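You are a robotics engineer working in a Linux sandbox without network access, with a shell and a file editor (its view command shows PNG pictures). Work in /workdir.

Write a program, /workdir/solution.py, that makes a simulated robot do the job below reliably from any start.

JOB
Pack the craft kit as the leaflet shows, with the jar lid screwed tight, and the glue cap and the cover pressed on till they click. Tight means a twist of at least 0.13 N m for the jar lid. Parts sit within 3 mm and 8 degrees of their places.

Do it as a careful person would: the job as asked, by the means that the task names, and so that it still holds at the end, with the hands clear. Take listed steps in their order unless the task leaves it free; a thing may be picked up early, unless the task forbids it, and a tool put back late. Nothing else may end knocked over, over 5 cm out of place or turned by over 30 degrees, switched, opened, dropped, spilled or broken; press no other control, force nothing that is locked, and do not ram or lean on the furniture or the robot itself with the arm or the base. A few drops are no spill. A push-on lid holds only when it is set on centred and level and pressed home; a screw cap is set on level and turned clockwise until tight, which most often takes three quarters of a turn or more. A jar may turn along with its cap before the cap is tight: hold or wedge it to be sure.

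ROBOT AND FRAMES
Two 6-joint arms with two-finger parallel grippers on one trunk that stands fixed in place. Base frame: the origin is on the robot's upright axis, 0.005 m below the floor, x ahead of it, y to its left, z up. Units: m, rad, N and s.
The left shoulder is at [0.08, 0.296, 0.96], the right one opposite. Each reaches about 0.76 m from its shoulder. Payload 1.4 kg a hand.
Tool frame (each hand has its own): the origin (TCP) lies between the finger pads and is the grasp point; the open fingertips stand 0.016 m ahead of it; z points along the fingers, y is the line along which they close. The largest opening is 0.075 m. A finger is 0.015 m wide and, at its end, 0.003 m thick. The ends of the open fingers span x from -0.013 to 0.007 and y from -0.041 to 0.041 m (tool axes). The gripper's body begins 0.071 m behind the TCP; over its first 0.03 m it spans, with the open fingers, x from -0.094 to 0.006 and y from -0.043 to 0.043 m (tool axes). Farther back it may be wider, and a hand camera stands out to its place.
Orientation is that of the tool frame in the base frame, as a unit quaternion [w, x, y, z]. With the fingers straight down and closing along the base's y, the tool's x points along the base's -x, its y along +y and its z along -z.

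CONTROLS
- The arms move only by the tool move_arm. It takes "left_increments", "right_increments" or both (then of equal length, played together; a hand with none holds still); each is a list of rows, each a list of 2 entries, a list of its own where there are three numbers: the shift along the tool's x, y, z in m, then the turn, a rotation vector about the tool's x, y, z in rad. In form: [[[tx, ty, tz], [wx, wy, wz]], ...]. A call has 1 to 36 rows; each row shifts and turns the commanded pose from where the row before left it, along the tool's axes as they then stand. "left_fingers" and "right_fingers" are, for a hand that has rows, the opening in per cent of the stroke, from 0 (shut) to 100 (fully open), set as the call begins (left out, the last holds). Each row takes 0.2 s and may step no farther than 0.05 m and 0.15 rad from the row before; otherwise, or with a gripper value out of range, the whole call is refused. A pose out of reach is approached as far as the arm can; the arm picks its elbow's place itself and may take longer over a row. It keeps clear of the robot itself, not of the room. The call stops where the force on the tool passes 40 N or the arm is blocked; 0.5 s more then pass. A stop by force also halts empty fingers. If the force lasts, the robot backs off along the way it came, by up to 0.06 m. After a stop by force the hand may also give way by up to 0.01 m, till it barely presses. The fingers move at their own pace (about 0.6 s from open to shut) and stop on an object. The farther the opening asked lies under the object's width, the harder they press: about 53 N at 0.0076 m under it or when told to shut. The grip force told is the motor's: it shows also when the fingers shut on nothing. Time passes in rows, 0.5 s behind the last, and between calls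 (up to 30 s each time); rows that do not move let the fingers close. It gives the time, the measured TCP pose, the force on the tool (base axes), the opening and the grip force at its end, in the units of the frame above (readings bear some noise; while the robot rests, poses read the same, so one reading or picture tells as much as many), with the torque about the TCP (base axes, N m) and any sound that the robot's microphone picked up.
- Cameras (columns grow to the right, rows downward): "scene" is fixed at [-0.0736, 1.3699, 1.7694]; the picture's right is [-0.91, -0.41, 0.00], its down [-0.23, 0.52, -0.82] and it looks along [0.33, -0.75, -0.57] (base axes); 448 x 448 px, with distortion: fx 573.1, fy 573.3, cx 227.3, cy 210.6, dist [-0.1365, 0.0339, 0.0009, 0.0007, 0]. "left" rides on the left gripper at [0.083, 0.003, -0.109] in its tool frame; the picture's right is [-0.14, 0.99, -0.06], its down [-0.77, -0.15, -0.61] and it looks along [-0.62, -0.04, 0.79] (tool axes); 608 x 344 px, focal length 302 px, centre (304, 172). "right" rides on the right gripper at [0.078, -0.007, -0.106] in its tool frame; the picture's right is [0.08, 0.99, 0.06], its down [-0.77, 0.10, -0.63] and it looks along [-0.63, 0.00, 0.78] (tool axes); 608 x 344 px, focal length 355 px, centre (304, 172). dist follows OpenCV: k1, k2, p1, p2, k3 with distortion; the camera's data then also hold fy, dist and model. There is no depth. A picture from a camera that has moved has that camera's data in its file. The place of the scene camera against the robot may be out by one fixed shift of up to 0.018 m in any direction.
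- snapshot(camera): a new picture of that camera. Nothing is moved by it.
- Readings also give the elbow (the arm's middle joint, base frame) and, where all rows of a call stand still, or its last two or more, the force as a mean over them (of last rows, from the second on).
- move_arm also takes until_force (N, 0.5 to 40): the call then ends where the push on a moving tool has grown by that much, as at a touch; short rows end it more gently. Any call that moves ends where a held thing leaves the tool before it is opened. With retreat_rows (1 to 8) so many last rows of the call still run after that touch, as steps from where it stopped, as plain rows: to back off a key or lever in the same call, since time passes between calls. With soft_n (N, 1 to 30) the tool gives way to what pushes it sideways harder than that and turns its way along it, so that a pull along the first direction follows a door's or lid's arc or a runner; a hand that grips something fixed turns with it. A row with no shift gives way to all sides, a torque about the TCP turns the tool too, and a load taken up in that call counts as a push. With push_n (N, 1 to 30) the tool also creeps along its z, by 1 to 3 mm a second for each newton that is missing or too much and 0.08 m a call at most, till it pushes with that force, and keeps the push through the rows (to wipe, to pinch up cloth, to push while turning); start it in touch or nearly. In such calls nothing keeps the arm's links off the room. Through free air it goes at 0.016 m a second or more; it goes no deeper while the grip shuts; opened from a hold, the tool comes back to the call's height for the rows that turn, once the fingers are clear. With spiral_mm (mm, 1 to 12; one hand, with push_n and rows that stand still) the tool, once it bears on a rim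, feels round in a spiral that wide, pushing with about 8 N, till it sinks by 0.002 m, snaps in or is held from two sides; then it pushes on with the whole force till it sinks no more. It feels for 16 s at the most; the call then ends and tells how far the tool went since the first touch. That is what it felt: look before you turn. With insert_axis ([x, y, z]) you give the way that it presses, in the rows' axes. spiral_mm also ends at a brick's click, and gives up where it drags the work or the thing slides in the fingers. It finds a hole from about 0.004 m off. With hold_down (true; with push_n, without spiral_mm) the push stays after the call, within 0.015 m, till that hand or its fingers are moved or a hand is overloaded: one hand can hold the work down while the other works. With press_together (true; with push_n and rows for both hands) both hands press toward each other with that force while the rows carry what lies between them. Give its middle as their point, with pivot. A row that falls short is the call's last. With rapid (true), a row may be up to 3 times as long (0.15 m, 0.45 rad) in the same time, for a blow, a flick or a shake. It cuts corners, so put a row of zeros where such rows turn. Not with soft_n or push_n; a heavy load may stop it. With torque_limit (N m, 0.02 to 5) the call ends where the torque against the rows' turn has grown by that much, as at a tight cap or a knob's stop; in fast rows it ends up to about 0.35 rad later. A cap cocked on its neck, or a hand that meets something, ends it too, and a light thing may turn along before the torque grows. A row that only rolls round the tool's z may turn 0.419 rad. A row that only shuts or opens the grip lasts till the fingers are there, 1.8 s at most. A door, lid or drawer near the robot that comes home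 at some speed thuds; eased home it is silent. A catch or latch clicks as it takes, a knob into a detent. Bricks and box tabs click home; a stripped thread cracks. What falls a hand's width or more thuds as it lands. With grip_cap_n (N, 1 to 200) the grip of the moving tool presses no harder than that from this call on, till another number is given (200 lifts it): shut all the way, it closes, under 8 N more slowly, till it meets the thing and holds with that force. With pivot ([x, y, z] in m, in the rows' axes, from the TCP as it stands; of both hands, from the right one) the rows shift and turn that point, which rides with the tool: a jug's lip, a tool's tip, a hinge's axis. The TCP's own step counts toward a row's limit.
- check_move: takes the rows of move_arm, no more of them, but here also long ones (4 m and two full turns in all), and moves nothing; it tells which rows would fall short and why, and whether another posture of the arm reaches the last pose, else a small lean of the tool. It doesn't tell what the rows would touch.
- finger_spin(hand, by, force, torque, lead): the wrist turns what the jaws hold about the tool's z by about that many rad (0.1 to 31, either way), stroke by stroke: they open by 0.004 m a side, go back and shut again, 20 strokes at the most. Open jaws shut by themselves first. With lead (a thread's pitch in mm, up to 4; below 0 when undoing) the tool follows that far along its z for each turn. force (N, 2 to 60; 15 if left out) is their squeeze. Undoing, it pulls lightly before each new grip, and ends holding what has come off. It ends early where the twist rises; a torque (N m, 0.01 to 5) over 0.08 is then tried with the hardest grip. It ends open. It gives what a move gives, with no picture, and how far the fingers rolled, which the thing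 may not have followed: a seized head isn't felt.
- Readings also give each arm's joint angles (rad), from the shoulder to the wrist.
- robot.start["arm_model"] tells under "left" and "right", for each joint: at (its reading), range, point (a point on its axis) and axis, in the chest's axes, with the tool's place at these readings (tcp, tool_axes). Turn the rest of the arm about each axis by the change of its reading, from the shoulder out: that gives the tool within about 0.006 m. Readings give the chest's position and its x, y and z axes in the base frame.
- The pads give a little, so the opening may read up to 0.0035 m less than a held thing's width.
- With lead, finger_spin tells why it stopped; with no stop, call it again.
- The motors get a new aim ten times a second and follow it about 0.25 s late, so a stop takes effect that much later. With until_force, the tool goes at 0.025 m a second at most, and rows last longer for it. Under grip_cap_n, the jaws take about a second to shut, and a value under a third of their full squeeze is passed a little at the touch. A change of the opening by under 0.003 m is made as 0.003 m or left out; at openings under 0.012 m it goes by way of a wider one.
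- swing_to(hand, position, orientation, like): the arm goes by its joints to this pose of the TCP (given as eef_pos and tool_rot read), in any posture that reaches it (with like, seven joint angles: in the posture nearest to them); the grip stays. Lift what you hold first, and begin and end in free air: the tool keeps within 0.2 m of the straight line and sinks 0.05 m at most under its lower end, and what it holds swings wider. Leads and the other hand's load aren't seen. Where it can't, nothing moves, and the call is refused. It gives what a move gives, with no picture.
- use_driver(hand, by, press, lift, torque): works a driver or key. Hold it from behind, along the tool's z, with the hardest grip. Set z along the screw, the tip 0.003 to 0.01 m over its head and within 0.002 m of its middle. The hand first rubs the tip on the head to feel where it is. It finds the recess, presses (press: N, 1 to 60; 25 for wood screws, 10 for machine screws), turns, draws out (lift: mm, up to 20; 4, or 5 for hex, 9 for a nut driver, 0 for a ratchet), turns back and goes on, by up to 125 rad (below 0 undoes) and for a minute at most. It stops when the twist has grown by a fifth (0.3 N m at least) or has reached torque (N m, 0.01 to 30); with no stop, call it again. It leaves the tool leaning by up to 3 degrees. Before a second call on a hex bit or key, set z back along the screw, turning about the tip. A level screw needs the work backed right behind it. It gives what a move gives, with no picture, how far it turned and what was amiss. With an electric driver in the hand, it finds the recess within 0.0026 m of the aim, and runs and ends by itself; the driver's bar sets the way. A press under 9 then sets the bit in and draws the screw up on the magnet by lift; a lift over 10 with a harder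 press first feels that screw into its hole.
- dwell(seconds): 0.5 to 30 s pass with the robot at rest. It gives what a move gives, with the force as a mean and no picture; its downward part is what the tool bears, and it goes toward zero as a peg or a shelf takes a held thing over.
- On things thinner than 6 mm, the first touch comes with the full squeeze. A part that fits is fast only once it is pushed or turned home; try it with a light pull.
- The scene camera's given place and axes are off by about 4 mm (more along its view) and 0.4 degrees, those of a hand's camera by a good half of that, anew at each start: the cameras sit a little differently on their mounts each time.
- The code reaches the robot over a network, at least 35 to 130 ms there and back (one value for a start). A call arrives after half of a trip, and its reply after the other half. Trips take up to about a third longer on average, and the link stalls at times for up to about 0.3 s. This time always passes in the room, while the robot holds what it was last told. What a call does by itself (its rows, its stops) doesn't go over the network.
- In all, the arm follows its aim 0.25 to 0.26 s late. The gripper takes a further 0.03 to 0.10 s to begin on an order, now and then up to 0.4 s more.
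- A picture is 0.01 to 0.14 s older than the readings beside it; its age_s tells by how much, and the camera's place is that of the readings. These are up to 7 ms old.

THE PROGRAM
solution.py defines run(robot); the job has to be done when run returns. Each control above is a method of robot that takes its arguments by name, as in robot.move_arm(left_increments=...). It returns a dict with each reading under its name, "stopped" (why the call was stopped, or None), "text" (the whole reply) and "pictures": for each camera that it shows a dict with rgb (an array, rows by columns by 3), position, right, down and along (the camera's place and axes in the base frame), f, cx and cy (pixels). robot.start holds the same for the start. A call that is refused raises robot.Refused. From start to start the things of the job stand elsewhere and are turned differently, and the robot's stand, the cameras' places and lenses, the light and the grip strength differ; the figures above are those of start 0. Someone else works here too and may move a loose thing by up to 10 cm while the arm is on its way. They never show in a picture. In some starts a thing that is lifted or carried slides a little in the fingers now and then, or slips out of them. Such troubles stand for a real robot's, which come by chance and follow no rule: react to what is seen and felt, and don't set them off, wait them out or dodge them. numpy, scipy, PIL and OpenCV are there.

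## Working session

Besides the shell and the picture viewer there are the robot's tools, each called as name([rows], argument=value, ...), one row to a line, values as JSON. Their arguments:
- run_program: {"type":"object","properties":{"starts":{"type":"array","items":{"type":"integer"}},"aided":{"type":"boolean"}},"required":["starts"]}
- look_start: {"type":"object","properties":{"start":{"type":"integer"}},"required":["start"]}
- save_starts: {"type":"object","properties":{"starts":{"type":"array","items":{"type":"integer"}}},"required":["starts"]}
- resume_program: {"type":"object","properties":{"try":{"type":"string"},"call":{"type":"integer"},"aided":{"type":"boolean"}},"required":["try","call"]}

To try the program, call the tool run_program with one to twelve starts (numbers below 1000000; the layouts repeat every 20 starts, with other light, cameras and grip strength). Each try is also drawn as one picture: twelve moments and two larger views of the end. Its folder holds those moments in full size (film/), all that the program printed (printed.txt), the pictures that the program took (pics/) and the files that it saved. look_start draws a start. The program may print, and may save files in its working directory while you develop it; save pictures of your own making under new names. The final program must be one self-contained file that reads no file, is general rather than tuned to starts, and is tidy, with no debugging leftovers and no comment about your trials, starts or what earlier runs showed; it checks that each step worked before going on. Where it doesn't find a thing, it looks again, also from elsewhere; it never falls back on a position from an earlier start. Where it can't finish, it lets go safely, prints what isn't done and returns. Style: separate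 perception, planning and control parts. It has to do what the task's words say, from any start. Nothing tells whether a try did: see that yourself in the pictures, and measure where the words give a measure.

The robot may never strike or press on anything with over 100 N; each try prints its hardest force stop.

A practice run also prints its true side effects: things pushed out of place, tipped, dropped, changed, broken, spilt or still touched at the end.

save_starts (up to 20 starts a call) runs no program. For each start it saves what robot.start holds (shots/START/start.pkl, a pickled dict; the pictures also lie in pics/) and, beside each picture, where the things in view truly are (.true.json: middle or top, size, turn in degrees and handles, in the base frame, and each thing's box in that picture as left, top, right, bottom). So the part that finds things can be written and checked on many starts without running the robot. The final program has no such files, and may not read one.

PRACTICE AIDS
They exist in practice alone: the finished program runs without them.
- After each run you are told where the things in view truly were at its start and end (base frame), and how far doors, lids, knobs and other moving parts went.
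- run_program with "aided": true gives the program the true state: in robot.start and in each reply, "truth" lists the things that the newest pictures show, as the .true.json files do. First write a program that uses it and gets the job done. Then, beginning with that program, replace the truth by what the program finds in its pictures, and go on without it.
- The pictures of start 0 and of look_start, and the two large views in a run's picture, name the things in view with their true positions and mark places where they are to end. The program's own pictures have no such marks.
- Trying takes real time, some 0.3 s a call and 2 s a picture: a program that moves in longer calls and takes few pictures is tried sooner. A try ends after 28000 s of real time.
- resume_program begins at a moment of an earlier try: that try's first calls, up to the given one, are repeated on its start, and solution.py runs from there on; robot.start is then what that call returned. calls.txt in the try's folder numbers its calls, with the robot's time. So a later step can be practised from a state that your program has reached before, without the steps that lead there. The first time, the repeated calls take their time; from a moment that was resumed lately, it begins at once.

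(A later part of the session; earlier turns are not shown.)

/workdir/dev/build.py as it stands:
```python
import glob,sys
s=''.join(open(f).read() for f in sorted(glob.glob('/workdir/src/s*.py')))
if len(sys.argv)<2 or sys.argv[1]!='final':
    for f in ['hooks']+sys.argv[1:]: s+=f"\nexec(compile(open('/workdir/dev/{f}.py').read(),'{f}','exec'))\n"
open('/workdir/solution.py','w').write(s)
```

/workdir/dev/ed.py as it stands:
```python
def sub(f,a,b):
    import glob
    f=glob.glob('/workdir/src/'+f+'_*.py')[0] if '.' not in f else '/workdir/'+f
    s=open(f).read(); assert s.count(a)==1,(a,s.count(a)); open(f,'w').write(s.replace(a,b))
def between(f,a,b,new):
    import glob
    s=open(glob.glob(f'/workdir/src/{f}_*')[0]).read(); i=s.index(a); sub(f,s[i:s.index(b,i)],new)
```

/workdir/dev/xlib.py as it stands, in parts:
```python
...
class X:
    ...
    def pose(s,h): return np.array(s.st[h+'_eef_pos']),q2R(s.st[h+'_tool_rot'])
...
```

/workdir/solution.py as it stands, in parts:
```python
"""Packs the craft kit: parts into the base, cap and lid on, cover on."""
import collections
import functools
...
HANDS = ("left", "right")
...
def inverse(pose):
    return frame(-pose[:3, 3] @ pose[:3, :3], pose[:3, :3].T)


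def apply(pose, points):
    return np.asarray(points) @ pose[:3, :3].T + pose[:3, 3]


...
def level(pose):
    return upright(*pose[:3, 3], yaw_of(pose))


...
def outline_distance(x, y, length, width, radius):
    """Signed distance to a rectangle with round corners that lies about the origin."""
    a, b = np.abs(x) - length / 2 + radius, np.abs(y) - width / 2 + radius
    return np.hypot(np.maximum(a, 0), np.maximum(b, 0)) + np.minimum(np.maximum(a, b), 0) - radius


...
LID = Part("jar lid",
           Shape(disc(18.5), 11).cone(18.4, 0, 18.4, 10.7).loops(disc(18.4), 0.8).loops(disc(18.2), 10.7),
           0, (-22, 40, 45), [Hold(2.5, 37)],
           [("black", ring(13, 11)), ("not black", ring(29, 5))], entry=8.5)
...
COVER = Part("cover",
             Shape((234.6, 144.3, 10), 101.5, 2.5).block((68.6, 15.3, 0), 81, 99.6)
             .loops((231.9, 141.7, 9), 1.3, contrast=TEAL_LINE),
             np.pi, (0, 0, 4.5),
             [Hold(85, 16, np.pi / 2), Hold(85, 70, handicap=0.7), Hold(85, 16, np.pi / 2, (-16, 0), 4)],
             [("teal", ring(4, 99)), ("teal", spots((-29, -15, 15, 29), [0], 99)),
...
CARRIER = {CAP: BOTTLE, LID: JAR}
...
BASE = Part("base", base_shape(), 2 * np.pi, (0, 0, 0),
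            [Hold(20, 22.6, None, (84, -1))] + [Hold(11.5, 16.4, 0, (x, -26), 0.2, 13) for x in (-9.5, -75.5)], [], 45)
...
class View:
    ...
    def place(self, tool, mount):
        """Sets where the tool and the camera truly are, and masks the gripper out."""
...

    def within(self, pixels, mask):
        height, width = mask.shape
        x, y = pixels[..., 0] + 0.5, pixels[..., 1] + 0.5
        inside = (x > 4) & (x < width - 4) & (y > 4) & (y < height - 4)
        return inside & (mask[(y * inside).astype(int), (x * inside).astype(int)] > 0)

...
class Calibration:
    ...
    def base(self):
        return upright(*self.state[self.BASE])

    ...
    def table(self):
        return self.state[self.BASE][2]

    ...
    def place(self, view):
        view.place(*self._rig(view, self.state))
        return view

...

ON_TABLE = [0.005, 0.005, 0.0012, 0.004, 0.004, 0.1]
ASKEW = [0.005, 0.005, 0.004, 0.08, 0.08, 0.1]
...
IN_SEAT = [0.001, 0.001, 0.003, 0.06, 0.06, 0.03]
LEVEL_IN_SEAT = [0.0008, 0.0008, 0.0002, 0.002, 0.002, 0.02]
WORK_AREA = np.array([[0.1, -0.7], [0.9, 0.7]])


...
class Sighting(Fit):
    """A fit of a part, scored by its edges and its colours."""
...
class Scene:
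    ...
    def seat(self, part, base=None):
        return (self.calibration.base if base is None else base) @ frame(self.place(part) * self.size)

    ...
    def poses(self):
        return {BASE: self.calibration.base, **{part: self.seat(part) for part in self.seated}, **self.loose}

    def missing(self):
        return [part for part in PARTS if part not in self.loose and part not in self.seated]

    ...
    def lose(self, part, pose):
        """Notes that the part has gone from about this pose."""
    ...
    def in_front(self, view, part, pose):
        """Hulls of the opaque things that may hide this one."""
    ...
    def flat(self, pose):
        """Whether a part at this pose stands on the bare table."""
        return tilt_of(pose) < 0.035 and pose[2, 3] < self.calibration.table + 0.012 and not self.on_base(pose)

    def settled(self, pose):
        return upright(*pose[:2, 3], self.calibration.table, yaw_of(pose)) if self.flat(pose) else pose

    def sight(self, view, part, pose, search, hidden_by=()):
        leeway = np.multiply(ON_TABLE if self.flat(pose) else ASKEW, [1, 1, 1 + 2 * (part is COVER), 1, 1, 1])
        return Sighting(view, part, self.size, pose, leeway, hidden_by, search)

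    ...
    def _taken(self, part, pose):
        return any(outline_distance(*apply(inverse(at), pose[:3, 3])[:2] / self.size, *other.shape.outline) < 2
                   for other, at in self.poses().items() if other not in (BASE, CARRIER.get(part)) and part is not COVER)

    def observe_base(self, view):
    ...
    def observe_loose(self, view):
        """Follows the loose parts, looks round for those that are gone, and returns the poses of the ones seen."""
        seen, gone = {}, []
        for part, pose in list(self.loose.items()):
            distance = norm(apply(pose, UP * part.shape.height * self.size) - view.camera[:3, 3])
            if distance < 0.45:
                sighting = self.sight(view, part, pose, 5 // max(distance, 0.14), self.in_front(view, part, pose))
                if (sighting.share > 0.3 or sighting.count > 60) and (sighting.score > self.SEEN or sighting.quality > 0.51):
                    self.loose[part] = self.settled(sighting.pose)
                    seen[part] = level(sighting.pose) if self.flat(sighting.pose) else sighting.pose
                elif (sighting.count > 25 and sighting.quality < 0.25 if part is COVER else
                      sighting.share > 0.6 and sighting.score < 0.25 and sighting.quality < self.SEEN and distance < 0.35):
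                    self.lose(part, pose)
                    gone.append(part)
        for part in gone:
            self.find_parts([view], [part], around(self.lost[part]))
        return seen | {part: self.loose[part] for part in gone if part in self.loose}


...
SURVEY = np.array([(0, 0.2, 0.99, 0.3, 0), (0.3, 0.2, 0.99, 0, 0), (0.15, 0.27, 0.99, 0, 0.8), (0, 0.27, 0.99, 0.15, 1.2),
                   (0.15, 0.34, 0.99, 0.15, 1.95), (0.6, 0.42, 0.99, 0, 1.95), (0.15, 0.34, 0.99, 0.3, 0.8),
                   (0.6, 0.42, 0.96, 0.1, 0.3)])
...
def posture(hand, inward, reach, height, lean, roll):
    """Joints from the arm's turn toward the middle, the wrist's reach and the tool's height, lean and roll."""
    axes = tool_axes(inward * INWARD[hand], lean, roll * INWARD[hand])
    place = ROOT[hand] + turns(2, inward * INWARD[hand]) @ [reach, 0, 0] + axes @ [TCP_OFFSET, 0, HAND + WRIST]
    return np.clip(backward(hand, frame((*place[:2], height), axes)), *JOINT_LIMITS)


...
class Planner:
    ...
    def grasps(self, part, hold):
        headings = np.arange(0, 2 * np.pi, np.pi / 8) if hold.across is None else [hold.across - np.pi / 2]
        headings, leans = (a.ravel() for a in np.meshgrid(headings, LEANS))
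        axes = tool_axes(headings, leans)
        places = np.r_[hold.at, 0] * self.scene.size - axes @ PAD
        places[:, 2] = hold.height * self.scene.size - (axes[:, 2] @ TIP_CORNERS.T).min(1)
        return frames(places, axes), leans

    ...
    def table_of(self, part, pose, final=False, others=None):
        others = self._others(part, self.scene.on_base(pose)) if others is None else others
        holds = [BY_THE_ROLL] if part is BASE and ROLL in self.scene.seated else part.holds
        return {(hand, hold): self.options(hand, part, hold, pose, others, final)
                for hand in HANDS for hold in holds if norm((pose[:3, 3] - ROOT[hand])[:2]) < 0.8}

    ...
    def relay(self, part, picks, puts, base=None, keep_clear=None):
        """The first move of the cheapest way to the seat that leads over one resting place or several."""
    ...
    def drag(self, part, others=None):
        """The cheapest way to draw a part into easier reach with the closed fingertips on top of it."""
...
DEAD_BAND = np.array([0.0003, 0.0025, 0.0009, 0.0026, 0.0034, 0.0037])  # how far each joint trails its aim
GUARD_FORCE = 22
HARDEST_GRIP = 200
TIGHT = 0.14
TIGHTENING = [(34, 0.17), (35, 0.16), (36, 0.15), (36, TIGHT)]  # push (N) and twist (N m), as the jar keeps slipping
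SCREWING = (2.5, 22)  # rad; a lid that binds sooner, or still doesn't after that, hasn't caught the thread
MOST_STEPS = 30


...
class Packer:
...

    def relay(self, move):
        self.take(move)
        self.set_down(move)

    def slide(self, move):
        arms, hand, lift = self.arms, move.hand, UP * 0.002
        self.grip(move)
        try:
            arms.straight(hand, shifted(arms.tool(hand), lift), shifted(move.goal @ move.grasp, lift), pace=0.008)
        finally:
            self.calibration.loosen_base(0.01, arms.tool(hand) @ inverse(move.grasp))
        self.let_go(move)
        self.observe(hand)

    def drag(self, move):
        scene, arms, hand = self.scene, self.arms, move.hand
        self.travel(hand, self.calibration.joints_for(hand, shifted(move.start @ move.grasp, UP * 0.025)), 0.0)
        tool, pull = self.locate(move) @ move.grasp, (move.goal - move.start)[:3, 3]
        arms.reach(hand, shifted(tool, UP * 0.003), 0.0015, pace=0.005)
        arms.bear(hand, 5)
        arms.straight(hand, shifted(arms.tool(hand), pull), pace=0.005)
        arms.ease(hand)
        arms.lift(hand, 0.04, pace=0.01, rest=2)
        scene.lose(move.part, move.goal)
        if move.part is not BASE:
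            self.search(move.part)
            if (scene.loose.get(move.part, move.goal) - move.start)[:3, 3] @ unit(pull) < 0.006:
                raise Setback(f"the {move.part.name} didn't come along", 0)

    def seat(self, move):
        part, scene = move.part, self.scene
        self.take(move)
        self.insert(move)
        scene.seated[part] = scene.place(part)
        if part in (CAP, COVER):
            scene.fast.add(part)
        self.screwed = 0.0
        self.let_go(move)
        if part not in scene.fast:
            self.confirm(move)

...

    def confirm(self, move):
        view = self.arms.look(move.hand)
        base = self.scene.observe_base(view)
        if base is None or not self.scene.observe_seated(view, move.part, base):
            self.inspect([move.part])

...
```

```bash
cd /workdir; cat src/s5_plan.py
```

```text
# ======================================================================================
# Planning
# ======================================================================================

DOWN = np.diag([-1.0, 1.0, -1.0])
PAD = np.array([-0.003, 0, 0.009])
TIP_CORNERS = np.array([[0.0053, 0, TIP], [-0.0066, 0, TIP]])
LEANS = np.array([-0.6, -0.45, -0.3, -0.15, 0, 0.12, 0.24, 0.36, 0.48, 0.6, 0.7, 0.78, 0.86, 0.93, 1, 1.05])
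DRAG_ATTITUDES = ([-0.3, -0.15, 0, 0.15, 0.3],  # swings, leans and rolls
                  np.r_[-0.8:1:0.08, 1:1.17:0.02], [-1.9, -1.5, -1.1, -0.7, 0, 0.7, 1.1, 1.5, 1.9])
SURVEY = np.array([(0, 0.2, 0.99, 0.3, 0), (0.3, 0.2, 0.99, 0, 0), (0.15, 0.27, 0.99, 0, 0.8), (0, 0.27, 0.99, 0.15, 1.2),
                   (0.15, 0.34, 0.99, 0.15, 1.95), (0.6, 0.42, 0.99, 0, 1.95), (0.15, 0.34, 0.99, 0.3, 0.8),
                   (0.6, 0.42, 0.96, 0.1, 0.3)])
SHELF = (upright(0.05, 0, 0.805), (0.255, 0.86, 0), 0.064)

# Balls (x, y, z, radius; mm, tool frame) that enclose a finger, measured from its pad, and the rest of the hand.
FINGER_BALLS = np.array([(2, 1, 13, 3), (-4, 1, 13, 3), (1, 2, 3, 5), (-12, 2, 3, 5), (0, 4, -10, 6), (-22, 4, -10, 6),
                         (-2, 7, -25, 9), (-17, 7, -25, 9), (-32, 7, -25, 9), (-5, 11, -45, 14), (-26, 11, -45, 14),
                         (-48, 11, -45, 14)]) * MM
HAND_BALLS = np.array([(x, y, -74, 17) for x in (-6, -32, -58, -82) for y in (-44, -15, 15, 44)] +
                      [(-44, 0, -110, 42), (-44, 0, -166, 45), (15, 0, -112, 14), (45, 0, -110, 14)]) * MM
CAMERA, CAMERA_RADIUS = np.array([0.08, 0, -0.107]), 0.021
FIELD_OF_VIEW = np.array([0.88, 0.49])  # tangents of the half angles
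LINE_OF_SIGHT = np.outer([0.2, 0.4, 0.6, 0.8], CAMERA)


def tool_axes(heading, lean=0.0, roll=0.0):
    """Fingers down, the camera behind them as seen along the heading, the fingertips leant forward."""
    return turns(2, heading) @ turns(1, -lean) @ DOWN @ turns(2, roll)


def posture(hand, inward, reach, height, lean, roll):
    """Joints from the arm's turn toward the middle, the wrist's reach and the tool's height, lean and roll."""
    axes = tool_axes(inward * INWARD[hand], lean, roll * INWARD[hand])
    place = ROOT[hand] + turns(2, inward * INWARD[hand]) @ [reach, 0, 0] + axes @ [TCP_OFFSET, 0, HAND + WRIST]
    return np.clip(backward(hand, frame((*place[:2], height), axes)), *JOINT_LIMITS)


def parked(hand):
    return posture(hand, 0.15, 0.17, 1.04, 0.25, 0)


def hull_planes(points):
    """Rows (nx, ny, d) such that the largest n.p + d is about the distance outside the points' convex hull."""
    return ConvexHull(np.asarray(points)[:, :2]).equations


def beyond(planes, points):
    return (points[..., :2] @ planes[:, :2].T + planes[:, 2]).max(-1)


def carried(poses, points):
    """The points in each of an array of poses."""
    return points @ np.swapaxes(poses[..., :3, :3], -1, -2) + poses[..., None, :3, 3]


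def moved(poses, shifts):
    return frames(poses[..., :3, 3] + shifts, poses[..., :3, :3])


class Move(NamedTuple):
    """Takes a part from start to goal. grasp is the tool's pose in the part.

    Kinds: seat, relay (to a resting place), slide (the base), drag (with the fingertips on top), screw.
    """

    cost: float
    part: Part
    hand: str
    hold: Hold | None
    grasp: np.ndarray
    start: np.ndarray
    goal: np.ndarray
    kind: str


class Space:
    """Tells how much room an arm has, and finds ways through it."""

    def __init__(self, scene):
        self.scene = scene
        self.footprints = np.zeros((0, 3))
        self.table_planes = self.open_planes = None

    def learn(self):
        """The table surely reaches as far as things have been seen on it, and no wall stands between them."""
        rims = [apply(pose, part.shape.rim * self.scene.size) for part, pose in self.scene.poses().items()]
        self.footprints = np.vstack([self.footprints, *rims])
        self.table_planes = hull_planes(self.footprints)
        self.open_planes = hull_planes(np.vstack([self.footprints, spots((-0.2, 0.17), (-0.42, 0.42), 0)]))

    def obstacles(self, poses):
        """Upright prisms (pose, outline, height) for the things at these poses."""
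        size, prisms = self.scene.size, [SHELF]
        for part, pose in poses.items():
            pieces = [((0, 0), part.shape.outline, {BASE: 17, COVER: 81}.get(part, part.shape.height))]
            if part is BASE:
                pieces += [(SPOOL.seat[:2], disc(4), 41), (ROLL.seat[:2], disc(11.3), 29)]
            if part is COVER:
                pieces += [((0, 0), (70, 16, 0), 101.5)]
            prisms += [(pose @ frame(np.r_[at, 0] * size), np.multiply(outline, size), height * size)
                       for at, outline, height in pieces]
        return prisms

    def balls(self, hand, joints, opening, load=np.zeros((0, 3))):
        """Centres and radii of balls round the fingers, the hand, what it holds, and the arm."""
        calibration = self.scene.calibration
        finger = FINGER_BALLS + [0, opening / 2, 0, 0]
        camera = np.r_[calibration.mounts.get(hand, frame(CAMERA))[:3, 3], CAMERA_RADIUS]
        own = np.vstack([finger, finger * [1, -1, 1, 1], HAND_BALLS, camera, np.c_[load, np.zeros(len(load))]])
        _, elbow, pitch, wrist = np.moveaxis(forward(hand, joints)[1], -2, 0)
        ahead = np.cross(unit(wrist - pitch), turns(2, joints[..., 0])[..., 1])
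        arm = np.stack([wrist + 0.068 * ahead] + [pitch + t * (elbow - pitch) for t in (0, 0.25, 0.5, 0.75, 1)], -2)
        centres = np.concatenate([carried(calibration.tool_at(hand, joints), own[:, :3]), arm], -2)
        return centres, np.r_[own[:, 3], 0.04, [0.048] * 5]

    @staticmethod
    def clearance(centres, radii, prisms):
        gaps = np.full(centres.shape[:-1], 1.0)
        for pose, outline, height in prisms:
            near = centres[..., 2] - radii < pose[2, 3] + height + 0.03
            x, y, z = apply(inverse(pose), centres[near]).T
            side, top = outline_distance(x, y, *outline), np.maximum(z - height, -z)
            gaps[near] = np.minimum(gaps[near], np.where((side > 0) & (top > 0), np.hypot(side, top),
                                                         np.maximum(side, top)))
        return (gaps - radii).min(-1)

    def arm_clearance(self, hand, centres, radii):
        """Room to the other arm, which waits parked."""
        other = HANDS[hand == "left"]
        there, sizes = self.balls(other, parked(other), 0.03)
        there, sizes, big = there[sizes > 0.02], sizes[sizes > 0.02] + 0.035, radii > 0.02
        return (norm(centres[..., big, None, :] - there) - radii[big, None] - sizes).min((-1, -2))

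    def trespass(self, centres, radii):
        """A cost for reaching past the things, where a wall or the leaflet (which leans back) may stand."""
        if self.open_planes is None:
            return np.zeros(centres.shape[:-2])
        past = beyond(self.open_planes, centres) + radii - 0.015
        low = past - 0.5 * (centres[..., 2] - self.scene.calibration.table)
        return 15 * np.maximum(past.max(-1), 0) + 80 * np.maximum(low.max(-1), 0)

    def raised(self, hand, joints, height):
        tool = self.scene.calibration.tool_at(hand, joints)
        if tool[2, 3] >= height:
            return joints
        off_shelf = shifted(tool, (max(0.25 - tool[0, 3], 0), 0, height - tool[2, 3]))
        return limited(self.scene.calibration.joints_for(hand, off_shelf), min(joints[2], 0.4))

    def route(self, hand, start, end, opening, load=np.zeros((0, 3))):
        """Postures from start to end along the lowest way that keeps clear, and how short of room that is."""
        prisms, table, ways = self.obstacles(self.scene.poses()), self.scene.calibration.table, []
        prisms += [(frame(place), disc(0.1 + part.shape.outline[0] / 2 * MM), part.shape.height * MM)
                   for part, place in self.scene.lost.items() if part in self.scene.missing() and part is not self.scene.held]
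        for height, fold in itertools.product(np.arange(0.08, 0.31, 0.03), (0, 0.25, 0.5)):
            a, b = (self.raised(hand, joints, table + height) for joints in (start, end))
            middle = self.raised(hand, (a + b) / 2 + fold * np.array([0, -1, 1, 0, 0, 0]), table + height)
            path = np.vstack([np.linspace(p, q, 10) for p, q in itertools.pairwise([start, a, middle, b, end])])
            centres, radii = self.balls(hand, path, opening, load)
            room = np.min([self.clearance(centres, radii, prisms), self.arm_clearance(hand, centres, radii),
                           (centres[..., 2] - radii).min(-1) - table], 0)
            gone = np.r_[0, np.cumsum(norm(np.diff(centres[:, 0], axis=0)))]
            need = np.minimum(np.minimum(room[0] + 0.15 * gone, room[-1] + 0.15 * (gone[-1] - gone)) - 0.003, 0.025)
            short = max((need - room).max(), 0)
            ways.append((300 * short + gone[-1] + height + self.trespass(centres, radii).max(), short, path))
        _, short, path = min(ways, key=lambda way: way[0])
        return path, short


class Planner:
    """Chooses which hand takes a part, how, and by way of which resting place."""

    def __init__(self, scene, space):
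        self.scene, self.space = scene, space
        self.failures, self.rounds = [], 0

    def lookouts(self):
        """Hands and postures from which the whole table shows; each round has somewhat different ones."""
        shift = np.array([0.08, 0.025, -0.015, 0, 0.4]) * np.sin(2.1 * self.rounds)
        self.rounds += 1
        return [(hand, posture(hand, *(station + np.r_[abs(shift[0]), shift[1:]]))) for hand in HANDS for station in SURVEY]

    def lookouts_on(self, place, count=3):
        """Hands and postures from which this place shows well, each from another side."""
        calibration, ranked, chosen = self.scene.calibration, [], []
        for hand in HANDS:
            joints = np.array([posture(hand, inward, reach, calibration.table + 0.19, lean, roll) for inward, reach, lean, roll
                               in itertools.product(np.arange(-0.2, 0.9, 0.2), (0.24, 0.32, 0.4, 0.45), (0, 0.15),
                                                    np.arange(-1.8, 1.9, 0.45))])
            cameras = calibration.tool_at(hand, joints) @ calibration.mounts[hand]
            x, y, z = np.einsum("ni,nij->jn", place - cameras[:, :3, 3], cameras[:, :3, :3])
            centres, radii = self.space.balls(hand, joints, 0)
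            behind_fingers = (np.abs(x) < 0.17 * z) & (y > -0.2 * z)
            cost = np.hypot(np.arctan2(x, z) / 2, np.arctan2(y, z) + 0.24) + 2 * np.abs(z - 0.3) + 0.2 * behind_fingers
            cost += self.space.trespass(centres, radii) + 9 * (self.space.arm_clearance(hand, centres, radii) < 0.02)
            ranked += zip(cost, [hand] * len(cost), joints, cameras[:, :3, 3])
        for _, hand, joints, eye in sorted(ranked, key=lambda entry: entry[0]):
            if len(chosen) < count and all(norm(eye - other) > 0.08 for *_, other in chosen):
                chosen.append((hand, joints, eye))
        return [(hand, joints) for hand, joints, _ in chosen]

    def opening(self, hold):
        return min((hold.width + hold.room) * self.scene.size, FULL_OPENING)

    def standoff(self, part, hold, tools):
        """The shift from a grasp to where the fingers are over the part and the camera sees it."""
        way = unit(0.4 * UP - tools[..., :3, 2])
        top = 30 if part is BASE else part.shape.height
        return way / way[..., 2:] * ((top - hold.height) * self.scene.size + 0.015)

    def grasps(self, part, hold):
        headings = np.arange(0, 2 * np.pi, np.pi / 8) if hold.across is None else [hold.across - np.pi / 2]
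        headings, leans = (a.ravel() for a in np.meshgrid(headings, LEANS))
        axes = tool_axes(headings, leans)
        places = np.r_[hold.at, 0] * self.scene.size - axes @ PAD
        places[:, 2] = hold.height * self.scene.size - (axes[:, 2] @ TIP_CORNERS.T).min(1)
        return frames(places, axes), leans

    def effort(self, hand, tools, shifts, opening, part, pose, others, reserve=0.15):
        """What it costs to stand at each tool pose on the part, and at its shifts; infinite where that can't be.

        reserve is how much the elbow stays bent, for later corrections.
        """
        space = self.space
        joints = self.scene.calibration.joints_for(hand, np.stack([tools] + [moved(tools, s) for s in shifts], -3))
        slack = np.minimum(joints - JOINT_LIMITS[0] - [0, 0, reserve, 0, 0, 0], JOINT_LIMITS[1] - joints).min(-2)
        able, cost = (slack > 0.03).all(-1), np.full(tools.shape[:-2], np.inf)
        if able.any():
            joints, slack = joints[able], slack[able]
            centres, radii = space.balls(hand, joints, opening)
            fingers, things = np.arange(len(radii)) < 2 * len(FINGER_BALLS), space.obstacles(others)
            body, sizes = centres[..., ~fingers, :], radii[~fingers]
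            rooms = np.min([space.clearance(body, sizes, things),
                            space.clearance(centres[..., fingers, :], radii[fingers], things),
                            space.clearance(body, sizes, space.obstacles({part: pose})),
                            space.arm_clearance(hand, centres, radii),
                            (body[..., 2] - sizes).min(-1) - self.scene.calibration.table], 2)
            strain = np.maximum(0.2 - slack, 0).sum(1) + np.square(joints[:, 0, 4:]) @ [0.8, 0.05]
            tight = 60 * np.maximum(0.008 - rooms.min(0), 0) + 80 * np.maximum(0.012 - rooms[0], 0)
            tight[rooms.min(0) <= 0] = np.inf
            veiled = space.clearance(carried(tools[able], LINE_OF_SIGHT), 0.004, things) < 0
            cost[able] = strain + tight + veiled + space.trespass(centres, radii).max(1)
        for failed_hand, tool in self.failures:
            alike = (norm((tools - tool)[..., :3, 3]) < 0.03) & (norm((tools - tool)[..., :3, 0]) < 0.45)
            cost += 0.6 * alike * (failed_hand == hand)
        return cost

    def blindness(self, hand, tools, base):
        """A cost for tool poses from which little of the base shows."""
        points = apply(base, spots(range(-110, 111, 20), range(-66, 67, 22), 17) * self.scene.size)
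        seen = carried(np.linalg.inv(tools @ self.scene.calibration.mounts[hand]), points)
        share = (np.abs(seen[..., :2]) < FIELD_OF_VIEW * seen[..., 2:]).all(-1).mean(-1)
        return np.where(share > 0.05, 8 * np.maximum(0.2 - share, 0), np.inf)

    def options(self, hand, part, hold, pose, others, final=False):
        """For each grasp: its least cost over the part's like-looking turns, and the pose so turned."""
        grasps, leans = self.grasps(part, hold)
        variants = pose @ frames(0, turns(2, np.arange(0, 6.28, part.period or np.pi / 12)))
        tools = variants[None] @ grasps[:, None]
        shifts = [self.standoff(part, hold, tools), UP * (0.075 if part is COVER and final else 0.028)]
        cost = self.effort(hand, tools, shifts, self.opening(hold) - 0.008 * final, part, pose, others,
                           reserve=0.3 if final else 0.15)
        if final:
            cost += self.blindness(hand, moved(tools, shifts[1]), pose @ frame(-part.seat * self.scene.size))
        most = {LID: 0, CAP: 0.25, COVER: 0.7}.get(part, 0.5) if final else np.inf
        lean_cost = np.where(np.abs(leans) > most, np.inf, (1.5 if final else 0.3) * leans**2 - np.minimum(leans, 0))
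        lean_cost += 5 * np.maximum(leans - (0.5 if final else 0.86), 0)
        return cost.min(1) + lean_cost + hold.handicap * (1 if final else 0.25), variants[cost.argmin(1)]

    def _others(self, part, on_base=False):
        under = (BASE, CARRIER.get(part)) if on_base else ()
        return {other: pose for other, pose in self.scene.poses().items() if other is not part and other not in under}

    def table_of(self, part, pose, final=False, others=None):
        others = self._others(part, self.scene.on_base(pose)) if others is None else others
        holds = [BY_THE_ROLL] if part is BASE and ROLL in self.scene.seated else part.holds
        return {(hand, hold): self.options(hand, part, hold, pose, others, final)
                for hand in HANDS for hold in holds if norm((pose[:3, 3] - ROOT[hand])[:2]) < 0.8}

    def link(self, part, picks, puts, final=False):
        """The cheapest move that two tables of options have in common, if any."""
        best = None
        for hand, hold in (key for key in picks if key in puts):
            cost = picks[hand, hold][0] + puts[hand, hold][0]
            k = cost.argmin()
            if cost[k] < (best.cost if best else np.inf):
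                best = Move(cost[k], part, hand, hold, self.grasps(part, hold)[0][k], picks[hand, hold][1][k],
                            puts[hand, hold][1][k], "seat" if final else "slide" if part is BASE else "relay")
        return best

    def resting_places(self, part, base, keep_clear):
        """Free poses on the table, the handiest first, each with a cost."""
        scene, start = self.scene, self.scene.loose[part]
        places = table_grid(WORK_AREA, 0.025, scene.calibration.table).reshape(-1, 3)
        places = places[(beyond(self.space.table_planes, places) < 0) & (places[:, 0] > 0.27)]
        steps = yaw_of(start) + np.arange(0, part.period - 0.01 if part.period else 0.1, np.pi / 6)
        places, yaws = np.repeat(places, len(steps), 0), np.tile(steps, len(places))
        rims = posed(np.vstack([part.shape.rim, part.shape.rim / 2]) * scene.size, places, yaws)
        room = self.space.clearance(rims, 0.0, self.space.obstacles(self._others(part)))
        if keep_clear is not None:
            room = np.minimum(room, beyond(keep_clear, rims).min(1) - 0.005)
        reach = {hand: norm((places - ROOT[hand])[:, :2]) for hand in HANDS}
        cost = 1.2 * norm(places - start[:3, 3]) + 12 * np.maximum(0.045 - room, 0)
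        cost += 0.1 * np.abs(wrap(yaws - yaw_of(start), part.period or 1))
        for end, weight in ((start, 1.5), (scene.seat(part, base), 5)):
            cost += weight * np.min([np.maximum(np.maximum(reach[hand], norm((end[:3, 3] - ROOT[hand])[:2])), 0.43) +
                                     np.maximum(0.3 - reach[hand], 0) + 0.3 * np.maximum(reach[hand] - 0.43, 0) - 0.43
                                     for hand in HANDS], 0)
        cost[(room < 0.018) | (beyond(self.space.table_planes, rims).max(1) > 0.005)] = np.inf
        while cost.min(initial=np.inf) < np.inf:
            k = cost.argmin()
            yield cost[k], upright(*places[k], yaws[k])
            cost[(norm(places - places[k]) < 0.04) & (yaws == yaws[k])] = np.inf

    def relay(self, part, picks, puts, base=None, keep_clear=None):
        """The first move of the cheapest way to the seat that leads over one resting place or several."""
        places, rests, best = self.resting_places(part, base, keep_clear), [], None
        for count, good_enough in ((12, 2.5), (24, 3.5), (90, 0)):
            rests += [(0.8 + 0.5 * cost, self.table_of(part, pose)) for cost, pose in itertools.islice(places, count)]
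            to_go = collections.defaultdict(lambda: np.inf, {key: cost for key, (cost, _) in puts.items()})
            for _ in range(3):
                tolls = [toll + min([(cost + to_go[key]).min() for key, (cost, _) in rest.items()] +
                                    [np.inf if keep_clear is None else 5]) for toll, rest in rests]
                for toll, (_, rest) in zip(tolls, rests):
                    to_go.update({key: np.minimum(to_go[key], cost + toll) for key, (cost, _) in rest.items()})
            for toll, (_, rest) in zip(tolls, rests):
                move = self.link(part, picks, rest)
                if move and move.cost + toll < (best.cost if best else np.inf):
                    best = move._replace(cost=move.cost + toll)
            if best and best.cost < good_enough:
                break
        return best

    def touches(self, part, start, pull):
        """Where the fingertips may bear on a part for this pull, each with a cost.

        They catch best just past an edge. On the flat top they may slip, and near its front they would tip the part.
        """
        size, height, ahead, places = self.scene.size, part.shape.height, unit(pull), []
        if part in (BOTTLE, JAR):
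            return []
        if part is BASE:
            return [(apply(start, np.r_[other.seat[:2], 16] * size), 0) for other in (STAMP, BOTTLE, JAR)]
        backs = -np.sign(ahead @ start[:3, :2]) * start[:3, :2] if part.period else -ahead[:, None]
        for back, width in zip(backs.T, (HANDLE if part is COVER else part.shape).outline):
            places += [(start[:3, 3] + (UP * height + (width / 2 + past) * back) * size, cost)
                       for past, cost in ((7, 0), (4, 0.5), (3, 0.9), (-2, 3), (-10, 3.1), (-16, 3.3))
                       if back @ ahead < -0.5 and (past > 0 or width + past > 0.5 * height + norm(pull) / size)]
        return places

    def drag(self, part, others=None):
        """The cheapest way to draw a part into easier reach with the closed fingertips on top of it."""
        scene, moves = self.scene, []
        start, others = scene.poses()[part], self._others(part) if others is None else others
        swing, lean, roll = (a.ravel() for a in np.meshgrid(*DRAG_ATTITUDES))
        for hand in HANDS:
            away = (start[:3, 3] - ROOT[hand]) * [1, 1, 0]
            ahead = unit(away) * np.sign(0.3 - norm(away))
            axes = tool_axes(np.arctan2(away[1], away[0]) + swing, lean, roll)
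            corners = np.einsum("nij,nj->ni", axes, TIP_CORNERS[(axes[:, 2] @ TIP_CORNERS.T).argmin(1)])
            for angle, length in itertools.product((0, -0.4, 0.4, -0.8, 0.8), (0.08, 0.05, 0.03, 0.014)):
                pull = length * rot(UP * angle) @ ahead
                rims = apply(start, part.shape.rim * scene.size) + np.linspace(0.3, 1, 5)[:, None, None] * pull
                if (self.space.clearance(rims, 0.0, self.space.obstacles(others)).min() < 0.012 or
                        beyond(self.space.table_planes, rims).max() > 0.02):
                    continue
                for touch, risk in self.touches(part, start, pull):
                    tools = frames(touch - corners, axes)
                    cost = self.effort(hand, tools, [UP * 0.025, pull], 0, part, start, others, reserve=0.06)
                    cost += risk * (0.6 + 10 * length) + np.abs(lean) + 0.1 * np.abs(roll) + 2 * angle**2 - 10 * length
                    if cost.min() < np.inf:
                        moves.append(Move(5 + cost.min(), part, hand, None, inverse(start) @ tools[cost.argmin()],
                                          start, shifted(start, pull), "drag"))
        return min(moves, key=lambda move: move.cost, default=None)

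    def toward_seat(self, part):
        """The next move that gets the part to its seat, or nearer to that."""
        picks = self.table_of(part, self.scene.loose[part])
        puts = self.table_of(part, self.scene.seat(part), True)
        hides_the_kit = part is COVER and not self.scene.flat(self.scene.loose[part])
        moves = [None if hides_the_kit else self.link(part, picks, puts, True)]
        if not moves[0] or moves[0].cost > 1.2:
            moves.append(self.link(part, picks, picks) and self.relay(part, picks, puts))
        distance = min(norm((self.scene.loose[part][:3, 3] - ROOT[hand])[:2]) for hand in HANDS)
        if all(not move or move.cost > 6 for move in moves) and not 0.22 < distance < 0.5:
            moves.append(self.drag(part))
        return min(filter(None, moves), key=lambda move: move.cost, default=None) or self.make_room(part)

    def out_of_the_way(self, part, keep_clear, base=None):
        puts = self.table_of(part, self.scene.seat(part, base), True, {})
        return self.relay(part, self.table_of(part, self.scene.loose[part]), puts, base, keep_clear)

    def make_room(self, part):
        """Moves a neighbour away that keeps the hands from the part."""
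        pose = self.scene.poses()[part]
        for other in sorted(self.scene.loose, key=lambda other: norm((self.scene.loose[other] - pose)[:3, 3])):
            rest = {p: at for p, at in self._others(part).items() if p is not other}
            picks = self.table_of(part, pose, others=rest)
            wish = other is not part and (self.link(part, picks, picks) or self.drag(part, rest))
            if wish:
                palm = apply(wish.start @ wish.grasp, np.vstack([HAND_BALLS[:, :3], CAMERA]))
                move = self.out_of_the_way(other, hull_planes(np.vstack([palm, pose[:3, 3] + ring(0.04, 0)])))
                if move:
                    return move
        return None

    def workable(self, base):
        """Whether a hand could seat every part that is still to go in, with the base at this pose."""
        return all(any(np.isfinite(cost).any() for cost, _ in
                       self.table_of(part, self.scene.seat(part, base), True, {}).values())
                   for part in PARTS[::-1] if part not in self.scene.seated)

    def swept(self, goal):
        return hull_planes(np.vstack([self.scene.hull(BASE, pose) for pose in (self.scene.calibration.base, goal)]))

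    def in_the_way(self, planes):
        return [part for part, pose in self.scene.loose.items()
                if beyond(planes, self.scene.hull(part, pose)).min() < 0.011]

    def base_goal(self):
        """The pose for the base that brings its seats within easy reach for the least shifting of things."""
        scene, start, ranked = self.scene, self.scene.calibration.base, []
        parts = [part for part in PARTS if part not in scene.seated]
        roots = np.array([ROOT[hand][:2] for hand in HANDS])[:, None]
        fetch = norm(np.array([scene.loose.get(part, start)[:2, 3] for part in parts]) - roots)
        for dx, dy, turn in itertools.product(np.arange(-0.3, 0.05, 0.02), np.arange(-0.24, 0.25, 0.02),
                                              (0, -0.22, 0.22, -0.45, 0.45)):
            goal = nudged(start, np.r_[dx, dy, 0, UP * turn])
            rim = apply(goal, BASE.shape.rim * scene.size)
            reach = norm(apply(goal, np.array([part.seat for part in parts]) * scene.size)[:, :2] - roots)
            if rim[:, 0].min() < 0.25 or (LID in parts and reach[:, parts.index(LID)].min() > 0.44):
                continue
            leans = np.maximum(np.stack([np.maximum(reach, fetch), reach]) - 0.45, 0).min(1) / 0.22
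            cost = np.minimum(np.where(leans[0] < 0.48, 2 * leans[0]**2, 9), 1 + 2 * leans[1]**2).sum()
            cost += 40 * max(reach[fetch[:, -1].argmin(), -1] - 0.47, 0)  # the cover is too big to hand over
            cost += 100 * max(beyond(self.space.table_planes, rim).max() - 0.015, 0)
            cost += sum(3 if part is COVER else 1 for part in self.in_the_way(self.swept(goal)))
            ranked.append((cost + 4 * np.hypot(dx, dy) + abs(turn) + 0.6 * (norm([dx, dy, turn]) > 0.01), goal))
        ranked.sort(key=lambda entry: entry[0])
        return next((goal for _, goal in ranked[:80] if self.workable(shifted(goal, (0.01, 0, 0)))), None)

    def toward_base_goal(self, goal):
        """The next move that gets the base to its goal: things in its way go first."""
        planes, start = self.swept(goal), self.scene.calibration.base
        blockers = self.in_the_way(planes)
        for part in sorted(blockers, key=lambda part: -part.shape.outline[1]):
            move = self.out_of_the_way(part, planes, goal)
            if move:
                return move
        if blockers:
            return None
        picks = self.table_of(BASE, start, others={p: at for p, at in self._others(BASE).items()
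                                                   if p is not ROLL or p in self.scene.loose})
        for share in (1, 0.5):
            puts = self.table_of(BASE, nudged(start, share * twist_between(start, goal)), others=self.scene.loose)
            move = self.link(BASE, picks, puts)
            if move:
                return move
        return self.drag(BASE) or self.make_room(BASE)

    def stroke(self):
        """The longest and easiest clockwise stroke on the jar's lid."""
        seat, hold, step, moves = self.scene.seat(LID), LID.holds[0]._replace(height=4), np.pi / 12, []
        grasp = self.grasps(LID, hold)[0][LEANS == 0][0]
        poses = seat @ frames(0, turns(2, -step * np.arange(33)))
        for hand in HANDS:
            cost = self.effort(hand, poses @ grasp, [UP * 0.03], self.opening(hold), LID, seat, self._others(LID, True))
            moves += [Move(cost[k:k + n + 1].max() - n * step, LID, hand, hold, grasp, poses[k], poses[k + n], "screw")
                      for k in range(24) for n in range(2, 9)]
        return min((move for move in moves if move.cost < np.inf), key=lambda move: move.cost, default=None)

    def next_move(self, part):
        """What to do next for this part. The base is brought within easy reach first."""
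        scene, base = self.scene, self.scene.calibration.base
        if part is LID and part in scene.seated:
            return self.stroke() or self.drag(BASE)
        if not scene.seated or not self.workable(base):
            goal = self.base_goal()
            move = goal is not None and not np.allclose(goal, base) and self.toward_base_goal(goal)
            if move:
                return move
        return self.toward_seat(part)
```

```bash
cd /workdir; python dev/build.py final; awk 'length>120{print FILENAME":"FNR": "length": "$0}' src/s*.py; python -m pyflakes solution.py 2>&1 | head; python - <<'E'
import ast,re,collections
src=open('/workdir/solution.py').read(); t=ast.parse(src)
names=set()
for n in ast.walk(t):
    if isinstance(n,(ast.FunctionDef,ast.ClassDef)): names.add(n.name)
    if isinstance(n,ast.Name) and isinstance(n.ctx,ast.Store): names.add(n.id)
    if isinstance(n,ast.Attribute) and isinstance(n.ctx,ast.Store): names.add(n.attr)
    if isinstance(n,ast.arg): names.add(n.arg)
c=collections.Counter(re.findall(r'\w+',src))
print('once:',[n for n in names if c[n]<2])
# unused locals / args
for f in ast.walk(t):
    if isinstance(f,ast.FunctionDef):
        st={n.id for n in ast.walk(f) if isinstance(n,ast.Name) and isinstance(n.ctx,ast.Store)}|{a.arg for a in f.args.args}
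        ld={n.id for n in ast.walk(f) if isinstance(n,ast.Name) and isinstance(n.ctx,ast.Load)}
        u=st-ld-{'_'}
        if u: print(f.name,u)
E
grep -n -i -E "start[ _]?[0-9]|trial|earlier|debug|todo|open\(" solution.py
```

```text
src/s4_find.py:213: 121:             leads = sorted((s for s in leads if s.score > self.SEEN and s.share > 0.4), key=lambda s: -s.score * s.share)
src/s4_find.py:240: 121:                    for other, at in self.poses().items() if other not in (BASE, CARRIER.get(part)) and part is not COVER)
src/s4_find.py:319: 124:         flush, off = Sighting(view, part, self.size, seat, LEVEL_IN_SEAT, hidden_by, group=group), inverse(seat) @ free.pose
src/s4_find.py:337: 125:                 if (sighting.share > 0.3 or sighting.count > 60) and (sighting.score > self.SEEN or sighting.quality > 0.51):
src/s4_find.py:341: 123:                       sighting.share > 0.6 and sighting.score < 0.25 and sighting.quality < self.SEEN and distance < 0.35):
src/s5_plan.py:11: 122: SURVEY = np.array([(0, 0.2, 0.99, 0.3, 0), (0.3, 0.2, 0.99, 0, 0), (0.15, 0.27, 0.99, 0, 0.8), (0, 0.27, 0.99, 0.15, 1.2),
src/s5_plan.py:154: 126:                    for part, place in self.scene.lost.items() if part in self.scene.missing() and part is not self.scene.held]
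src/s5_plan.py:181: 124:         return [(hand, posture(hand, *(station + np.r_[abs(shift[0]), shift[1:]]))) for hand in HANDS for station in SURVEY]
src/s5_plan.py:187: 127:             joints = np.array([posture(hand, inward, reach, calibration.table + 0.19, lean, roll) for inward, reach, lean, roll
src/s6_control.py:397: 121:         """Lowers the tool to aim; returns whether the part is felt and seen to get down to this height over its seat."""
python3.13: No module named pyflakes
once: []
within {'self'}
grasps {'part'}
```

```bash
cd /workdir/dev; cat > e_.py <<'E'
from ed import *
sub('s0', '''"""Packs the craft kit: parts into the base, cap and lid on, cover on."""
''', '''"""Packs the craft kit: the parts into the base, the glue cap and the jar lid on, the cover on.

Perception fits edge models of the parts to the hand cameras' pictures and calibrates the arms on the base.
Planning chooses the next move for the first part in the leaflet's order that isn't done.
Control carries that move out, checks it by sight, touch and sound, and backs out of it if it fails.
"""
''')
sub('s2', '''    def within(self, pixels, mask):
''', '''    @staticmethod
    def within(pixels, mask):
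''')
sub('s4', '''ON_TABLE = [''', '''# Leeway for a part's pose, by where it is: standard deviations of three shifts (m) and three turns (rad).
ON_TABLE = [''')
sub('s4', '''LEVEL_IN_SEAT = [0.0008, 0.0008, 0.0002, 0.002, 0.002, 0.02]
''', '''LEVEL_IN_SEAT = [0.0008, 0.0008, 0.0002, 0.002, 0.002, 0.02]

''')
sub('s4', '''            leads = sorted((s for s in leads if s.score > self.SEEN and s.share > 0.4), key=lambda s: -s.score * s.share)
''', '''            leads = [s for s in leads if s.score > self.SEEN and s.share > 0.4]
            leads.sort(key=lambda s: -s.score * s.share)
''')
sub('s4', '''        return any(outline_distance(*apply(inverse(at), pose[:3, 3])[:2] / self.size, *other.shape.outline) < 2
                   for other, at in self.poses().items() if other not in (BASE, CARRIER.get(part)) and part is not COVER)
''', '''        """Whether another part stands at this pose."""
        return part is not COVER and any(
            outline_distance(*apply(inverse(at), pose[:3, 3])[:2] / self.size, *other.shape.outline) < 2
            for other, at in self.poses().items() if other not in (BASE, CARRIER.get(part)))
''')
sub('s4', '''        flush, off = Sighting(view, part, self.size, seat, LEVEL_IN_SEAT, hidden_by, group=group), inverse(seat) @ free.pose
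''', '''        flush = Sighting(view, part, self.size, seat, LEVEL_IN_SEAT, hidden_by, group=group)
        off = inverse(seat) @ free.pose
''')
between('s4', '''            if distance < 0.45:
''', '''        for part in gone:
''', '''            if distance >= 0.45:
                continue
            fit = self.sight(view, part, pose, 5 // max(distance, 0.14), self.in_front(view, part, pose))
            if part is COVER:
                absent = fit.count > 25 and fit.quality < 0.25
            else:
                absent = fit.share > 0.6 and fit.score < 0.25 and fit.quality < self.SEEN and distance < 0.35
            if (fit.share > 0.3 or fit.count > 60) and (fit.score > self.SEEN or fit.quality > 0.51):
                self.loose[part] = self.settled(fit.pose)
                seen[part] = level(fit.pose) if self.flat(fit.pose) else fit.pose
            elif absent:
                self.lose(part, pose)
                gone.append(part)
''')
between('s5', '''SURVEY = ''', '''SHELF = ''', '''SURVEY = np.array([  # postures for looking round: turn toward the middle, reach, height, lean, roll
    (0, 0.2, 0.99, 0.3, 0), (0.3, 0.2, 0.99, 0, 0), (0.15, 0.27, 0.99, 0, 0.8), (0, 0.27, 0.99, 0.15, 1.2),
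    (0.15, 0.34, 0.99, 0.15, 1.95), (0.6, 0.42, 0.99, 0, 1.95), (0.15, 0.34, 0.99, 0.3, 0.8),
    (0.6, 0.42, 0.96, 0.1, 0.3)])
''')
sub('s5', '''(0.255, 0.86, 0), 0.064)
''', '''(0.255, 0.86, 0), 0.064)  # the trunk's plate that carries the arms
''')
sub('s5', '''                   for part, place in self.scene.lost.items() if part in self.scene.missing() and part is not self.scene.held]
''', '''                   for part, place in self.scene.lost.items()
                   if part in self.scene.missing() and part is not self.scene.held]
''')
sub('s5', '''        self.rounds += 1
        return [(hand, posture(hand, *(station + np.r_[abs(shift[0]), shift[1:]]))) for hand in HANDS for station in SURVEY]
''', '''        shift[0] = abs(shift[0])
        self.rounds += 1
        return [(hand, posture(hand, *station)) for hand in HANDS for station in SURVEY + shift]
''')
between('s5', '''        for hand in HANDS:
            joints = np.array([posture(hand, inward''', '''            cameras = calibration.tool_at''', '''        stations = list(itertools.product(np.arange(-0.2, 0.9, 0.2), (0.24, 0.32, 0.4, 0.45),
                                          [calibration.table + 0.19], (0, 0.15), np.arange(-1.8, 1.9, 0.45)))
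        for hand in HANDS:
            joints = np.array([posture(hand, *station) for station in stations])
''')
sub('s5', '''    def grasps(self, part, hold):
''', '''    def grasps(self, hold):
        """The tool's poses in the part for this hold, and their leans."""
''')
sub('s5', 'grasps, leans = self.grasps(part, hold)', 'grasps, leans = self.grasps(hold)')
sub('s5', 'self.grasps(part, hold)[0][k]', 'self.grasps(hold)[0][k]')
sub('s5', 'self.grasps(LID, hold)', 'self.grasps(hold)')
sub('s5', '''    def table_of(self, part, pose, final=False, others=None):
''', '''    def table_of(self, part, pose, final=False, others=None):
        """The options of each hand and hold for the part at this pose; final means that the pose is its seat."""
''')
sub('s6', '''"""Lowers the tool to aim; returns whether the part is felt and seen to get down to this height over its seat."""''',
 '''"""Lowers the tool to aim; returns whether the part is felt and seen to reach this height over its seat."""''')
sub('s6', '''GUARD_FORCE = 22
HARDEST_GRIP = 200
TIGHT = 0.14
''', '''GUARD_FORCE = 22  # N
HARDEST_GRIP = 200  # N
TIGHT = 0.14  # N m
''')
sub('s6', '''MOST_STEPS = 30
''', '''MOST_STEPS = 30  # for each part
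''')
sub('s6', '''    def relay(self, move):
''', '''    def relay(self, move):
        """Carries a part to a resting place."""
''')
sub('s6', '''    def slide(self, move):
''', '''    def slide(self, move):
        """Grips the base and draws it over the table."""
''')
sub('s6', '''    def drag(self, move):
''', '''    def drag(self, move):
        """Draws a thing that can't be gripped where it is with the closed fingertips."""
''')
sub('s6', '''    def seat(self, move):
''', '''    def seat(self, move):
        """Takes a part and puts it in its place in the kit."""
''')
sub('s6', '''    def confirm(self, move):
''', '''    def confirm(self, move):
        """Looks whether the part that was just let go sits right, from other sides too if that is in doubt."""
''')
E
cat ed.py; python e_.py; cd ..; python dev/build.py final; awk 'length>120{print FILENAME":"FNR": "length": "$0}' src/s*.py; python -c "import solution"; sed -n '/def observe_loose/,/return seen/p;/^SURVEY/,/^SHELF/p;/def lookouts_on/,/cameras =/p' solution.py; grep -c "" solution.py; grep -n "grasps(" dev/*.py | grep -v "final_\|e_.py" | cut -c1-100
```

```text
def sub(f,a,b):
    import glob
    f=glob.glob('/workdir/src/'+f+'_*.py')[0] if '.' not in f else '/workdir/'+f
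    s=open(f).read(); assert s.count(a)==1,(a,s.count(a)); open(f,'w').write(s.replace(a,b))
def between(f,a,b,new):
    import glob
    s=open(glob.glob(f'/workdir/src/{f}_*')[0]).read(); i=s.index(a); sub(f,s[i:s.index(b,i)],new)
    def observe_loose(self, view):
        """Follows the loose parts, looks round for those that are gone, and returns the poses of the ones seen."""
        seen, gone = {}, []
        for part, pose in list(self.loose.items()):
            distance = norm(apply(pose, UP * part.shape.height * self.size) - view.camera[:3, 3])
            if distance >= 0.45:
                continue
            fit = self.sight(view, part, pose, 5 // max(distance, 0.14), self.in_front(view, part, pose))
            if part is COVER:
                absent = fit.count > 25 and fit.quality < 0.25
            else:
                absent = fit.share > 0.6 and fit.score < 0.25 and fit.quality < self.SEEN and distance < 0.35
            if (fit.share > 0.3 or fit.count > 60) and (fit.score > self.SEEN or fit.quality > 0.51):
                self.loose[part] = self.settled(fit.pose)
                seen[part] = level(fit.pose) if self.flat(fit.pose) else fit.pose
            elif absent:
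                self.lose(part, pose)
                gone.append(part)
        for part in gone:
            self.find_parts([view], [part], around(self.lost[part]))
        return seen | {part: self.loose[part] for part in gone if part in self.loose}
SURVEY = np.array([  # postures for looking round: turn toward the middle, reach, height, lean, roll
    (0, 0.2, 0.99, 0.3, 0), (0.3, 0.2, 0.99, 0, 0), (0.15, 0.27, 0.99, 0, 0.8), (0, 0.27, 0.99, 0.15, 1.2),
    (0.15, 0.34, 0.99, 0.15, 1.95), (0.6, 0.42, 0.99, 0, 1.95), (0.15, 0.34, 0.99, 0.3, 0.8),
    (0.6, 0.42, 0.96, 0.1, 0.3)])
SHELF = (upright(0.05, 0, 0.805), (0.255, 0.86, 0), 0.064)  # the trunk's plate that carries the arms
    def lookouts_on(self, place, count=3):
        """Hands and postures from which this place shows well, each from another side."""
        calibration, ranked, chosen = self.scene.calibration, [], []
        stations = list(itertools.product(np.arange(-0.2, 0.9, 0.2), (0.24, 0.32, 0.4, 0.45),
                                          [calibration.table + 0.19], (0, 0.15), np.arange(-1.8, 1.9, 0.45)))
        for hand in HANDS:
            joints = np.array([posture(hand, *station) for station in stations])
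            cameras = calibration.tool_at(hand, joints) @ calibration.mounts[hand]
2077
dev/t_2.py:7:  g,l=pl.grasps(BOTTLE,BOTTLE.holds[1])
```

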